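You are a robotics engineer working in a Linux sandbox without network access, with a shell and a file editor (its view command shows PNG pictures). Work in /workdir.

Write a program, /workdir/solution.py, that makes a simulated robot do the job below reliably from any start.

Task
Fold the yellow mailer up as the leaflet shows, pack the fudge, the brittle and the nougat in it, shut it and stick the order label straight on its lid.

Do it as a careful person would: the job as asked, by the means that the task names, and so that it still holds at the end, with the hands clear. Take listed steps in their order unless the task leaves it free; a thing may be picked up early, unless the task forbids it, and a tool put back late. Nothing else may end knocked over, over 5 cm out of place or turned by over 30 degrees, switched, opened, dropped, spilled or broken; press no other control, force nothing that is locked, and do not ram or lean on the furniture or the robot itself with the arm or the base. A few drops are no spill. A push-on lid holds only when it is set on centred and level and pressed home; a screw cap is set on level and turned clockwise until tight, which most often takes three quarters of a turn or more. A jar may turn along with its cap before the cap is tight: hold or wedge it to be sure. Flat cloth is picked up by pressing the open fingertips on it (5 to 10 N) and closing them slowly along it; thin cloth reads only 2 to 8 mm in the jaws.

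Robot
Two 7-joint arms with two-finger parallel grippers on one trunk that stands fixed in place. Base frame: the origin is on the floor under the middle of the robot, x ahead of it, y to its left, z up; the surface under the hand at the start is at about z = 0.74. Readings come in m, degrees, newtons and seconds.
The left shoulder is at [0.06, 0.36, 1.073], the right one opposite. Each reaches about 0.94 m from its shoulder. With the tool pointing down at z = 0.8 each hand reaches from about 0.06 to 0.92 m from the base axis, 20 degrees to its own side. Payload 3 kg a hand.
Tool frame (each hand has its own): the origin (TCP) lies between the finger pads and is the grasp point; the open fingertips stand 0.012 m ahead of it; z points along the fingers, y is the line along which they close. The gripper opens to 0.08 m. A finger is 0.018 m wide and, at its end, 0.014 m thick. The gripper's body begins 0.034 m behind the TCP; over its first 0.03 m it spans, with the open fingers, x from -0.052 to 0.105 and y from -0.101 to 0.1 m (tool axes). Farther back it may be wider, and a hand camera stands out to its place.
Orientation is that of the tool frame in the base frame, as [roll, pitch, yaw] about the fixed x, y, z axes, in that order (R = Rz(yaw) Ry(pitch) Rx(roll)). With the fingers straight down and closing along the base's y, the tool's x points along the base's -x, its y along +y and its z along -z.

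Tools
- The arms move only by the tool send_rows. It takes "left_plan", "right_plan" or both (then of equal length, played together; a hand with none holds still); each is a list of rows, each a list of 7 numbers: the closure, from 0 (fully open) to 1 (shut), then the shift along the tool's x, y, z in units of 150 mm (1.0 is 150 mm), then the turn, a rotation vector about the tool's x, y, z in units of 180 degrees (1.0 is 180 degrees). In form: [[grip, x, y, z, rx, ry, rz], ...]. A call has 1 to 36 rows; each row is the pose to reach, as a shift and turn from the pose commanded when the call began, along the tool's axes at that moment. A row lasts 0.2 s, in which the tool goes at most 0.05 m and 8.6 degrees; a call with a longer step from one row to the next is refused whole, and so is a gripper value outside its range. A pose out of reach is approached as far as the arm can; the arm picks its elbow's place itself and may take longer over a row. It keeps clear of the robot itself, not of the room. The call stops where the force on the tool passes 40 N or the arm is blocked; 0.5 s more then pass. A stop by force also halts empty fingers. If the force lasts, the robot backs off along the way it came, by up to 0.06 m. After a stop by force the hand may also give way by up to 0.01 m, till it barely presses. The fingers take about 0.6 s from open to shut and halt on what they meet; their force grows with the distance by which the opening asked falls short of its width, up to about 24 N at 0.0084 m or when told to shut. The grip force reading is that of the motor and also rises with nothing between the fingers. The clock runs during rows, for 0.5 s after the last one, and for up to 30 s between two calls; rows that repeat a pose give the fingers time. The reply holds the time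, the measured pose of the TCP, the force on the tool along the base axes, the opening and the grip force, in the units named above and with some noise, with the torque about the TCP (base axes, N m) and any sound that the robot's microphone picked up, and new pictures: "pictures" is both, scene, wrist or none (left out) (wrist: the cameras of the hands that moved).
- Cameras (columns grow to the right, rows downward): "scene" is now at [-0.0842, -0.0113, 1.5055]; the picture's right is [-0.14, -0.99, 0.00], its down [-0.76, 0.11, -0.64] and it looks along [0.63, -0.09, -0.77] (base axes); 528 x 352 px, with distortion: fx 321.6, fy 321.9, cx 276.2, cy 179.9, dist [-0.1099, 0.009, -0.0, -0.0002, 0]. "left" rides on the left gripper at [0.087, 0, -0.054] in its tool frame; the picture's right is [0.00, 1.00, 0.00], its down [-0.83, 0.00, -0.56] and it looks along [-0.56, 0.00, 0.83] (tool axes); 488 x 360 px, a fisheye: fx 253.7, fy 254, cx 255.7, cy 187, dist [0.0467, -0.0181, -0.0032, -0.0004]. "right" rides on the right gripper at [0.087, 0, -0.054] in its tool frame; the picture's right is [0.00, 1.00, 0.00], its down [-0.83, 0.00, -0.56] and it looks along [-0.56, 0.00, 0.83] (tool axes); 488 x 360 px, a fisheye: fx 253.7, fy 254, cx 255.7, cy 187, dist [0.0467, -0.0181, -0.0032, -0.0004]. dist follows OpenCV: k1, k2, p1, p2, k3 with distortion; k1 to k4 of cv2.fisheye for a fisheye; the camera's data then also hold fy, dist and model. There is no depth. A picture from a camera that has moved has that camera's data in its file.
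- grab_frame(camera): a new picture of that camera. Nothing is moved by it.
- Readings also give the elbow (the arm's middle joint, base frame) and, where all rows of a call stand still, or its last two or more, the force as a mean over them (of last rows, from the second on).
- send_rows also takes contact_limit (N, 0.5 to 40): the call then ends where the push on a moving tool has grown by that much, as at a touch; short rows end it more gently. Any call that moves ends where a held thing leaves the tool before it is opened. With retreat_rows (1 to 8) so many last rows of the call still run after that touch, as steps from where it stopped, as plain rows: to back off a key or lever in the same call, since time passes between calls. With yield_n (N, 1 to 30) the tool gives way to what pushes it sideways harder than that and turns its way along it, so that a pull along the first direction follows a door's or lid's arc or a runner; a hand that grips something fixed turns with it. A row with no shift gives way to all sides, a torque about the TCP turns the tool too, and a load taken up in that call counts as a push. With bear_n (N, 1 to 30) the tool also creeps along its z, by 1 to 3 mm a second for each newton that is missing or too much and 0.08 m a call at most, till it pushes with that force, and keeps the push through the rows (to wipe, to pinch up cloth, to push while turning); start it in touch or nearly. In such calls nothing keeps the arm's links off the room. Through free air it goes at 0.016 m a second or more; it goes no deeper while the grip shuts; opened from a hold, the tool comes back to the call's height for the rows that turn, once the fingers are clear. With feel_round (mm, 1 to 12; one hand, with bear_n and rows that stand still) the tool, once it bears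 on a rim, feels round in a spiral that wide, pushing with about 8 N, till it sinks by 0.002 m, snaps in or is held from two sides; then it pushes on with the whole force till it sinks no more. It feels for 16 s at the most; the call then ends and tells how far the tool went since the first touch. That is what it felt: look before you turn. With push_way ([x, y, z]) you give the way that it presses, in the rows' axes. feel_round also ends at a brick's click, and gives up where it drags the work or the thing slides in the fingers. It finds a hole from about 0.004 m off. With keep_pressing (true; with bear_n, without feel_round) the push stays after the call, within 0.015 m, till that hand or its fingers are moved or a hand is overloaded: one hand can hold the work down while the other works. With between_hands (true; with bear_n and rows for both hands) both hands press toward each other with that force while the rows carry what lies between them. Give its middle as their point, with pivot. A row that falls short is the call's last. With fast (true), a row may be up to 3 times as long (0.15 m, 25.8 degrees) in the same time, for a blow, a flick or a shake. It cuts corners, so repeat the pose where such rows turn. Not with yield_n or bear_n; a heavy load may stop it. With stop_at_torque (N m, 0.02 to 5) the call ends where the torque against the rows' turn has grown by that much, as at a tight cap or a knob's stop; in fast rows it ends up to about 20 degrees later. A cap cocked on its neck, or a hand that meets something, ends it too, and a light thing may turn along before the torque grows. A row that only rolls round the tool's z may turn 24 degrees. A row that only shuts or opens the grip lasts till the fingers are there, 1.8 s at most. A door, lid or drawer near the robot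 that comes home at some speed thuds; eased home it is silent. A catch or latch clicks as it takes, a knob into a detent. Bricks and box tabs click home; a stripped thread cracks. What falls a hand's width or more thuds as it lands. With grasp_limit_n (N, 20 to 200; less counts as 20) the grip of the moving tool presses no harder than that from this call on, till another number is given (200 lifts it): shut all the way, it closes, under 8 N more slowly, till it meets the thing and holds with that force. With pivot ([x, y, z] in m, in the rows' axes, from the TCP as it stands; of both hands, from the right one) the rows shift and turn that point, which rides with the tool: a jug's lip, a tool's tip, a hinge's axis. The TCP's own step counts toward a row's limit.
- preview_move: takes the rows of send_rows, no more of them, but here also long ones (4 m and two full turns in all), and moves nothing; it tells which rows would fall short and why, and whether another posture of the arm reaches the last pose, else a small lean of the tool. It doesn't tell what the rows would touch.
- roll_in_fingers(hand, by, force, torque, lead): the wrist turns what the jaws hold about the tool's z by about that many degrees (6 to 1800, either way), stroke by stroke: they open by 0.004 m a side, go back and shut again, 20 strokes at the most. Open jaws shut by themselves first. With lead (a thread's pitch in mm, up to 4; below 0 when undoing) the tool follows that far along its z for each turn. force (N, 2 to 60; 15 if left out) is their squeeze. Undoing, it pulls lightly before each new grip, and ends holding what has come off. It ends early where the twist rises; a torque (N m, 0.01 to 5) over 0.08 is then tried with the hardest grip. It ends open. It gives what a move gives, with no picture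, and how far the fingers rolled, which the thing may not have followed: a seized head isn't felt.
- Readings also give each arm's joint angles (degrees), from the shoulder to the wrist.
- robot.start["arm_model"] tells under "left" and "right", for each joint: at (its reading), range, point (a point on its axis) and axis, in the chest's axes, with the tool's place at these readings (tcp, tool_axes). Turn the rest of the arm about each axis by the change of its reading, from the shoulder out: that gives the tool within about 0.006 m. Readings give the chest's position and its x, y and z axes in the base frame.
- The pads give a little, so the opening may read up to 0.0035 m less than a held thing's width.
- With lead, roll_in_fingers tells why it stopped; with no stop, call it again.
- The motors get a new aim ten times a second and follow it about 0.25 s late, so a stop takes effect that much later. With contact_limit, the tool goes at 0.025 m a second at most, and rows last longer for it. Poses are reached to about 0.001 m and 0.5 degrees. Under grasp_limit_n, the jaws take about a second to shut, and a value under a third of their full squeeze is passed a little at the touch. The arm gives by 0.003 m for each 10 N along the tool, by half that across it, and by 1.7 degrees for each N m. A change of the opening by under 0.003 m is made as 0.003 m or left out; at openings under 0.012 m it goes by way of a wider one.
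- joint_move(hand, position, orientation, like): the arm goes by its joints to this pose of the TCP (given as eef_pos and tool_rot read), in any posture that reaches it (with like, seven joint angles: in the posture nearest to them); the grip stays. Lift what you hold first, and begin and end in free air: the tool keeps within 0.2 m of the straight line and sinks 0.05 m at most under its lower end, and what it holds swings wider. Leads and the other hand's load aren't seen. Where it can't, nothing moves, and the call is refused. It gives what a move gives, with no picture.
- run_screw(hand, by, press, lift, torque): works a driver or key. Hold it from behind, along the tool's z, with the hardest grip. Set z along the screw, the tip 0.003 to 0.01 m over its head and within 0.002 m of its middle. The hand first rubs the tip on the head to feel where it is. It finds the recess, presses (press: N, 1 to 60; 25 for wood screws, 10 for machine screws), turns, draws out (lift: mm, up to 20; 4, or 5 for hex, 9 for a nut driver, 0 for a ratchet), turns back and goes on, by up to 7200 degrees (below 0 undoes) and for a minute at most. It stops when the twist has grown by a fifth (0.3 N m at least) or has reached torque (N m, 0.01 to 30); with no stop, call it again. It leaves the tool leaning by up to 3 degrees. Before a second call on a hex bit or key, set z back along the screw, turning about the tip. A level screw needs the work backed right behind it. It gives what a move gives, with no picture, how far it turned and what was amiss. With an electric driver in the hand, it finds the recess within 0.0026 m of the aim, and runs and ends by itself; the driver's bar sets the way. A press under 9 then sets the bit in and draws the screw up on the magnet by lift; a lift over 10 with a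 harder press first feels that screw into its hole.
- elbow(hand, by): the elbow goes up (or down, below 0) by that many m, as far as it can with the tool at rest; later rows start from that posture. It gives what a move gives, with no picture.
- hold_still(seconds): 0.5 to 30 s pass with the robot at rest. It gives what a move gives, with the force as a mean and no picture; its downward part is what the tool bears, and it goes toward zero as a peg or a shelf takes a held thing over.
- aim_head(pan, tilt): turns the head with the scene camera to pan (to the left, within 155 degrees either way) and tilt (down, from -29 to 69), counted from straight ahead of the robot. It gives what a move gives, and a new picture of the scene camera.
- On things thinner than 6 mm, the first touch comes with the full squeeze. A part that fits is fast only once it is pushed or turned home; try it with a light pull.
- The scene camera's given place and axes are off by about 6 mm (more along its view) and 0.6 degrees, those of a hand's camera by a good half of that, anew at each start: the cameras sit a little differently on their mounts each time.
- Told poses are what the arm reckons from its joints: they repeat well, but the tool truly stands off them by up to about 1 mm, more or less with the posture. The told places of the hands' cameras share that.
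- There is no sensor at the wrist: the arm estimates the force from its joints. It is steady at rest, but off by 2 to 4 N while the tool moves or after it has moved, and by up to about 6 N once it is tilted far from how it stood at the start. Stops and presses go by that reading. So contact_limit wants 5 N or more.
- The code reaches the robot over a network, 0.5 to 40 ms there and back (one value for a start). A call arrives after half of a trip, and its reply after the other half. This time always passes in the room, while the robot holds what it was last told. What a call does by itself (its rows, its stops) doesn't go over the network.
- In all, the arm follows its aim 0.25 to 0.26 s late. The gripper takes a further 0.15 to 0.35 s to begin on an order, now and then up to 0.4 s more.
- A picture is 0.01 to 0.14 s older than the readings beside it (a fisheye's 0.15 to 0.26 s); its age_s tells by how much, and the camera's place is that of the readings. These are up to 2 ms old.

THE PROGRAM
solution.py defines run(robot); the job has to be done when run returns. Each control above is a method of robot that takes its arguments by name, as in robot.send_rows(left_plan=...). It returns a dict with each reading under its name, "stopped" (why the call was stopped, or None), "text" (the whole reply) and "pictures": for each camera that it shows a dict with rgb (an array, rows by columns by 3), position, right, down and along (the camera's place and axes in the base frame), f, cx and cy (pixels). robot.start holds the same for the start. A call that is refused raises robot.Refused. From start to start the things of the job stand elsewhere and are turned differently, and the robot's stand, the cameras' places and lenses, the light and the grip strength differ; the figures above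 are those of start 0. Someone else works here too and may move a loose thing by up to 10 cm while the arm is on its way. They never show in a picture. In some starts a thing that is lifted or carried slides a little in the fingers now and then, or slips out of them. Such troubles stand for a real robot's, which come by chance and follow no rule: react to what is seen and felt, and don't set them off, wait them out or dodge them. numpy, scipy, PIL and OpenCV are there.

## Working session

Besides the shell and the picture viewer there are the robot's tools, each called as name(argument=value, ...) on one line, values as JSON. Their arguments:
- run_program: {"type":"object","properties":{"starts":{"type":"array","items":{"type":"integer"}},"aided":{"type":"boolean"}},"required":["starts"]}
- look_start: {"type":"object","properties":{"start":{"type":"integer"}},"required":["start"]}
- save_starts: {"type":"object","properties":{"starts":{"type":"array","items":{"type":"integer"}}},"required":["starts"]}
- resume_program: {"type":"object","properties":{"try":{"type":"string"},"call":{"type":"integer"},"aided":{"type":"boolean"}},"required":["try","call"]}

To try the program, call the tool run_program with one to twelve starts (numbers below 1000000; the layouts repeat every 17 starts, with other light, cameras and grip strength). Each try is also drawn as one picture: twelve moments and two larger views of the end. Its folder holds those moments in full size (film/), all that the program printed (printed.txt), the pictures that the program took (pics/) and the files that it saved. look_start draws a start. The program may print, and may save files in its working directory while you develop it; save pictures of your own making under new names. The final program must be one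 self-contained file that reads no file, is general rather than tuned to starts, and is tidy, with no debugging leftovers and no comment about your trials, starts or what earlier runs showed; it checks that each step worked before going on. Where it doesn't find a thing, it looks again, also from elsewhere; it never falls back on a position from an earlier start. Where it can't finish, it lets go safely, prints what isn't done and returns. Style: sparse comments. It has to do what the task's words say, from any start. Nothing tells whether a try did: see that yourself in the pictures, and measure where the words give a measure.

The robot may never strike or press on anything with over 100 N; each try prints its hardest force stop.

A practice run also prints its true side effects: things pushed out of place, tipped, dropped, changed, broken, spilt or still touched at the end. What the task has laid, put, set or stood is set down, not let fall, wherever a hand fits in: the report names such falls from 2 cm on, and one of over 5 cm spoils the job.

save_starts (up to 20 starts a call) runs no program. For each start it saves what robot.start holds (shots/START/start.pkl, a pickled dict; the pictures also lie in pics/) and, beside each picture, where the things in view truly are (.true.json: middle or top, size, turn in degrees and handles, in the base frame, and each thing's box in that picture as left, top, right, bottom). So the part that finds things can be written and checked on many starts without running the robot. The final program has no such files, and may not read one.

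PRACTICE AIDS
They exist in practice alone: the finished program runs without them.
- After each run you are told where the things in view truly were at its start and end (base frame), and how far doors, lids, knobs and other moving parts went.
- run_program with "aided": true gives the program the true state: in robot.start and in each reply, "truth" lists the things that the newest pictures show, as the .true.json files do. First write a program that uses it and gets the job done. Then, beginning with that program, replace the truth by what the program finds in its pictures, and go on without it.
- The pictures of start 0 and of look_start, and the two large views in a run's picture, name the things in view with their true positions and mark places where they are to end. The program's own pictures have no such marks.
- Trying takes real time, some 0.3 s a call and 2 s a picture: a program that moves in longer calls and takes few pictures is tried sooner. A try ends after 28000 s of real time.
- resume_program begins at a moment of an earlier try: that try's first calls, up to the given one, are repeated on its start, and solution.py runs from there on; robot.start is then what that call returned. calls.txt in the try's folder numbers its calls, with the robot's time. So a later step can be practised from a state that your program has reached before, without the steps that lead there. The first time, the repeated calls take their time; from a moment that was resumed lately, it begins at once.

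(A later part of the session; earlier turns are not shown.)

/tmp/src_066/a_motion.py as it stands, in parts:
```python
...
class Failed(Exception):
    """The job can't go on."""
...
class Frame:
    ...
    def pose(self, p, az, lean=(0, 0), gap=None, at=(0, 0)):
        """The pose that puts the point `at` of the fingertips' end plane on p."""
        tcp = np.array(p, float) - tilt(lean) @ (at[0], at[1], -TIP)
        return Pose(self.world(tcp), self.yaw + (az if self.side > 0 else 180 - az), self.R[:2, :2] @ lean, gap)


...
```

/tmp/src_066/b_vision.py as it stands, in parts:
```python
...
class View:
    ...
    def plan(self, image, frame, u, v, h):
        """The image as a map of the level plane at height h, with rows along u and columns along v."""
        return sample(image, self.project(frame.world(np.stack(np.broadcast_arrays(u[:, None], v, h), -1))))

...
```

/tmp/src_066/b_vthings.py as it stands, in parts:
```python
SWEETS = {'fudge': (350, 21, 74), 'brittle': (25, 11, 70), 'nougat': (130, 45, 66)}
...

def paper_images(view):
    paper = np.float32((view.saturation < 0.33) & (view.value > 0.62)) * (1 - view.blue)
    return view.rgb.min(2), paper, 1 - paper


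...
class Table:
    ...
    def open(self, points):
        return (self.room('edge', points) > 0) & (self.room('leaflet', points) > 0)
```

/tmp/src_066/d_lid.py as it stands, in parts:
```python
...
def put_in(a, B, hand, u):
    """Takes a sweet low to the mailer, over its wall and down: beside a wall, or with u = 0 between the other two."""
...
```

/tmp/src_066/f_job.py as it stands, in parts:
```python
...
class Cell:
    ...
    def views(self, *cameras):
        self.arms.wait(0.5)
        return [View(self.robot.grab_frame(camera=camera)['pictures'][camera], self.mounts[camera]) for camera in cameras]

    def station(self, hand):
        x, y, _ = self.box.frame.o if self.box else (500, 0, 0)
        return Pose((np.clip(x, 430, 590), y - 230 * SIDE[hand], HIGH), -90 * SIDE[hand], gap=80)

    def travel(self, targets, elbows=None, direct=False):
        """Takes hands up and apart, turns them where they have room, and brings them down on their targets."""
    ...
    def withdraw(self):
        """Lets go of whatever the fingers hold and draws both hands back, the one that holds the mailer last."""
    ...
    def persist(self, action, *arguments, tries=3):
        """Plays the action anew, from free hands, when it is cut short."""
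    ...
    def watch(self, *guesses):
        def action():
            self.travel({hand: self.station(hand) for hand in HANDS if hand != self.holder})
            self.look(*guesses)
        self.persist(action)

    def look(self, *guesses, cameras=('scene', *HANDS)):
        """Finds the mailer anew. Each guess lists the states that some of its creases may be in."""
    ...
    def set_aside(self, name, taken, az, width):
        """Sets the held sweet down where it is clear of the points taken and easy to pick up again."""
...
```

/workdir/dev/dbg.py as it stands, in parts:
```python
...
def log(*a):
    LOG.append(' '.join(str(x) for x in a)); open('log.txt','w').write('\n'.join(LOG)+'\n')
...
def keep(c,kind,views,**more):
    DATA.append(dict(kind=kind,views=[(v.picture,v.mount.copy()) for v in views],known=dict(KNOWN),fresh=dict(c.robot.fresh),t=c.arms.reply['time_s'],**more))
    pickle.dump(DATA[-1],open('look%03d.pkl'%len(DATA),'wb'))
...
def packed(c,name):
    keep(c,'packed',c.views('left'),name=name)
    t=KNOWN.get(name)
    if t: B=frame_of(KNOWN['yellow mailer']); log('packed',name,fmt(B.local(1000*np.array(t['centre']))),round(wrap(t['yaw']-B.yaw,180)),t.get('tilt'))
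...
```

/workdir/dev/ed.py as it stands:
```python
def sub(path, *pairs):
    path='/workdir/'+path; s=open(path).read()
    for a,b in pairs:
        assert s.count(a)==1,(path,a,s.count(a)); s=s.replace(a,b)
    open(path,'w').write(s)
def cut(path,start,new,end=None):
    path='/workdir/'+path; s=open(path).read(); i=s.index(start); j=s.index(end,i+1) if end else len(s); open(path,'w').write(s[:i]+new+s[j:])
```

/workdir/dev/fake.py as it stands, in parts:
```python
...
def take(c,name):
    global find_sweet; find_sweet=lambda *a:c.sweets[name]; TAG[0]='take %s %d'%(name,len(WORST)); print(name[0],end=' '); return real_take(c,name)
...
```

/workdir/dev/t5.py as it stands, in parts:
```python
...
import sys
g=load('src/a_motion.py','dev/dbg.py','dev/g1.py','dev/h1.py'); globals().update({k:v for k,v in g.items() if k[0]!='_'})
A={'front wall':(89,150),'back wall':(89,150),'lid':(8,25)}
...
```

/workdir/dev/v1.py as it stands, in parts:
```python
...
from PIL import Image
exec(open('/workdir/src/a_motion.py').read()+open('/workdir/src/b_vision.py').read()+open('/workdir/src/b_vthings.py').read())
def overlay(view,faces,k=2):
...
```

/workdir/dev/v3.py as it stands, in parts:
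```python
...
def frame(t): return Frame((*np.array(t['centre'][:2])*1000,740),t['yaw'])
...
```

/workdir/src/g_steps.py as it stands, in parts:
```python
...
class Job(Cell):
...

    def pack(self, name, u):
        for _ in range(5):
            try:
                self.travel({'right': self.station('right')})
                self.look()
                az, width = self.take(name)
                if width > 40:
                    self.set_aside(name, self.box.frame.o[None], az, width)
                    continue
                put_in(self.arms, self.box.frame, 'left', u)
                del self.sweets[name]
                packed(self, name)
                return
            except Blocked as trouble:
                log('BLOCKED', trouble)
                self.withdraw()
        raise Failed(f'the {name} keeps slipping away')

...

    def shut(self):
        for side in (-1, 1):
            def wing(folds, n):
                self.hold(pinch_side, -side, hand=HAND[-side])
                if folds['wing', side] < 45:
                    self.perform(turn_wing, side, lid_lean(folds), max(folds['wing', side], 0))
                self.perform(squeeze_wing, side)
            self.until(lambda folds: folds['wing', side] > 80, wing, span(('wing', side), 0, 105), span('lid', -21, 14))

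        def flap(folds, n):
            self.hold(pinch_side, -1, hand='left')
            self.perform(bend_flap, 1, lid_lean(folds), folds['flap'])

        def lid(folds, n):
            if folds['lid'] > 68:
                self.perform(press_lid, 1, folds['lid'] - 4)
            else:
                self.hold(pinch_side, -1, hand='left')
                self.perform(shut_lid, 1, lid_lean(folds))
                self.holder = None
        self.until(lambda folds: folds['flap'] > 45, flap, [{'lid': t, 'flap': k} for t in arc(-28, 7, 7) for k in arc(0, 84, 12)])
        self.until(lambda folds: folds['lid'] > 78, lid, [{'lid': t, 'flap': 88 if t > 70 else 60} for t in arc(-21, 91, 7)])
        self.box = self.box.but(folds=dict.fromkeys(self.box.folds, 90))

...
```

```bash
cd /workdir; cat > /tmp/e.py <<'EOF'
exec(open('/workdir/dev/ed.py').read())
sub('src/b_vthings.py',
("""def paper_images(view):""",'''def count_packed(view, B):
    """About how many sweets cover the mailer's yellow floor."""
    area = 4 * view.plan(1 - view.yellow, B, np.arange(-90, 91, 2.), np.arange(-44, 55, 2.), 20).sum()
    return (area - 650) / 2700


def paper_images(view):'''))
cut('src/g_steps.py','    def pack(self, name, u):','''    def pack(self, name, u, count):
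        for _ in range(5):
            try:
                self.travel({'right': self.station('right')})
                self.look()
                az, width = self.take(name)
                if width > 40:
                    self.set_aside(name, self.box.frame.o[None], az, width)
                    continue
                put_in(self.arms, self.box.frame, 'left', u)
            except Blocked as trouble:
                log('BLOCKED', trouble)
                self.withdraw()
                self.watch()
                self.persist(self.travel, {'left': self.box.frame.pose((0, -45, 170), -90, gap=80)})
            packed(self, name)
            if count_packed(*self.views('left'), self.box.frame) > count - 0.5:
                del self.sweets[name]
                return
        raise Failed(f'the {name} keeps slipping away')

    def pack_sweets(self):
        for n, (name, u) in enumerate(zip(SWEETS, (43, -43, 0))):
            self.pack(name, u, n + 1)

''','    def shut(self):')
sub('dev/dbg.py',("""    keep(c,'packed',c.views('left'),name=name)
""","""    w=c.views('left'); keep(c,'packed',w,name=name); log('count %.2f'%count_packed(w[0],c.box.frame))
"""))
EOF
python /tmp/e.py; ./mk; cat dev/fake.py
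```

```text
"""Runs solution.py against a kinematic stand-in, with the looks answered from what each gesture should do."""
import sys,os,glob,pickle,time; sys.path.insert(0,'/workdir/dev'); import ik as K
os.makedirs('/tmp/fake',exist_ok=True); os.chdir('/tmp/fake')
exec(open('/workdir/solution.py').read())
S0=pickle.load(open('/workdir/shots/0/start.pkl','rb')); TAG=['']; WORST={}
import arm as M
class Fake:
    class Refused(Exception): pass
    def __init__(s):
        s.q={h:np.array([K.AM[h]['at']],float) for h in HANDS}; s.c={h:[x[0] for x in M.bfk(h,s.q[h])[:2]] for h in HANDS}; s.t=0; s.g={h:80 for h in HANDS}; s.start=s.reply(); s.jm=0
    def reply(s):
        r=dict(stopped=None,text='',time_s=round(s.t,1))
        for h in HANDS: r.update({h+'_eef_pos':s.c[h][0]/1000,h+'_tool_rot':Rotation.from_matrix(s.c[h][1]).as_euler('xyz',degrees=True),h+'_finger_gap':s.g[h]/1000,h+'_contact_force':[0,0,0],h+'_joint angles':s.q[h][0],h+'_grip_force':9})
        return r
    def joint_move(s,hand,position,orientation,like):
        p=1000*np.array(position); R=Rotation.from_euler('xyz',orientation,degrees=True).as_matrix(); q=np.array([like]); q[:,[0,2]]+=.13*(s.q[hand]-q)[:,[0,2]]
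        s.q[hand],e=M.bik(hand,q,p[None],R[None],12); s.c[hand]=[p,R]; s.t+=2.8; s.jm+=1; return s.reply()
    def hold_still(s,seconds): s.t+=seconds; return s.reply()
    def send_rows(s,left_plan=None,right_plan=None,fast=False,**k):
        P={h:p for h,p in (('left',left_plan),('right',right_plan)) if p}; n=len(list(P.values())[0]); assert 1<=n<=36 and all(len(p)==n for p in P.values()); base=dict(s.c); m=3 if fast else 1
        for i in range(n):
            w=WORST.setdefault(TAG[0],[0,0,999,999,None])
            for h in P:
                r=np.array(P[h][i]); p=base[h][0]+base[h][1]@r[1:4]*150; R=base[h][1]@turn(r[4:]*180); p0,R0=s.c[h]; d=Rotation.from_matrix(R0.T@R).as_rotvec(degrees=True)
                assert np.linalg.norm(p-p0)<50*m and np.linalg.norm(d)<8.6*m,TAG
                N=int(max(1,np.ceil(np.linalg.norm(p-p0)/20),np.ceil(np.linalg.norm(d)/5)))
                for t in np.arange(1,N+1)/N:
                    old=s.q[h]; s.q[h],e=M.bik(h,old,(p0+t*(p-p0))[None],(R0@turn(t*d))[None],2); w[1]=max(w[1],abs(old-s.q[h]).max())
                s.c[h]=[p,R]; s.g[h]=80*(1-r[0])
                if e[0]>w[0]: w[0]=e[0]; w[4]=h[0]+fmt(s.q[h][0])+fmt(p) if e[0]>4 else w[4]
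            l,hh=M.clearance(s.q,s.g); M.TR.clear(); w[2]=min(w[2],l[0]); w[3]=min(w[3],hh[0])
        s.t+=.2*n+.5; return s.reply()
def rep(a,tag):
    if tag.startswith('=='): TAG[0]=tag[3:].split('(')[0]+' %d'%len(WORST)
def log(*a):
    if str(a[0]).startswith(('plan','Trace','BLOCK')): print(*a)
def survey(c):
    restore(c,{'folds':{},'mounts':{},**pickle.load(open(sys.argv[1],'rb'))}); c.travel(ASIDE,direct=True)
def perform(c,g,*k,**o):
    TAG[0]='to %s %d'%(g.__name__,len(WORST)); real(c,g,*k,**o); n=g.__name__; c.arms.clicks+=2*n.endswith('_side'); f=c.box.folds; s=k[0] if k else 0
    c.box=c.box.but(folds={'crack_front':{'front':90},'crack_back':{'back':28,'lid':8},'fold_back':{'back':88},'back_ear':{('back ear',s):72,**({'back':80} if s==1 else {})},'front_ear':{('front ear',s):83},'lean_lid':{'lid':-2},
        'first_side':{**strip(s,90,90,90),'back':90},'second_side':strip(s,90,90,90),'squeeze_wing':{('wing',s):91},'bend_flap':{'flap':61,'lid':-14},'shut_lid':{'lid':91,'flap':88}}.get(n,{}))
real=Cell.perform; Cell.perform=perform; Cell.survey=survey; Cell.look=lambda c,*a,**k:None; Cell.views=lambda c,*k:[None]*len(k); Arms.holds=lambda *a:None
Cell.note_sweets=lambda *a:None; Cell.locate=lambda *a:None; keep=lambda *a,**k:None; find_label=lambda *a:None; fit_label=lambda v,f,h:(f,1)
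real_take=Cell.take
def take(c,name):
    global find_sweet; find_sweet=lambda *a:c.sweets[name]; TAG[0]='take %s %d'%(name,len(WORST)); print(name[0],end=' '); return real_take(c,name)
Cell.take=take
R=Fake(); run(R); print('\ntime',round(R.t),'joint moves',R.jm)
for k,(e,m,d,hh,q) in WORST.items():
    if e>9 or m>22 or d<22 or hh<0: print(f'  ! {k}: err {e:.0f} step {m:.0f} links {d:.0f} hands {hh:.0f}',q or '')
```

```bash
cd /workdir; sed -i 's/fit_label=lambda v,f,h:(f,1)/fit_label=lambda v,f,h:(f,1); count_packed=lambda *a:9/' dev/fake.py; time R=066 ./fk 0 3 9 12; ls runs | grep -E '_start(2|6|7|11|14)$' | tail -12
```

```text
== 0: 11 [648,-94,13] left 0.0 n b f 18 [543,26,-89] 0.0 f b n  time 849 joint moves 32 
== 3: 7 [644,42,-164] right 0.0 12 [569,117,-98] 4.1 n f 6 [569,42,-92] 0.0 f b n  time 842 joint moves 31 
  ! back_ear 18: err 3 step 7 links 16 hands 38 
  ! first_side 22: err 2 step 8 links 22 hands 13 
  ! to <lambda> 56: err 9 step 12 links 87 hands 108 r[-23,23,61,112,-23,58,119][562,-40,1005]
== 9: 2 [623,-1.9,-166] right 0.0 14 [563,73,-88] 0.7 b f n 4 [563,28,-88] 0.0 f b n  time 842 joint moves 31 
== 12: 4 [608,-67,11] left 0.0 b n 17 [548,8.1,-85] 0.0 f b n  time 815 joint moves 29 
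  ! pinch_front 12: err 10 step 25 links 159 hands 164 l[-68,4.8,103,145,-1.2,32,-49][437,80,926]
059_start11
059_start14
060_start14
061_start11
061_start2
061_start6
061_start7
062_start11
062_start2
062_start6
062_start7
064_start2
real	0m48.318s
user	1m29.932s
sys	0m0.580s
```

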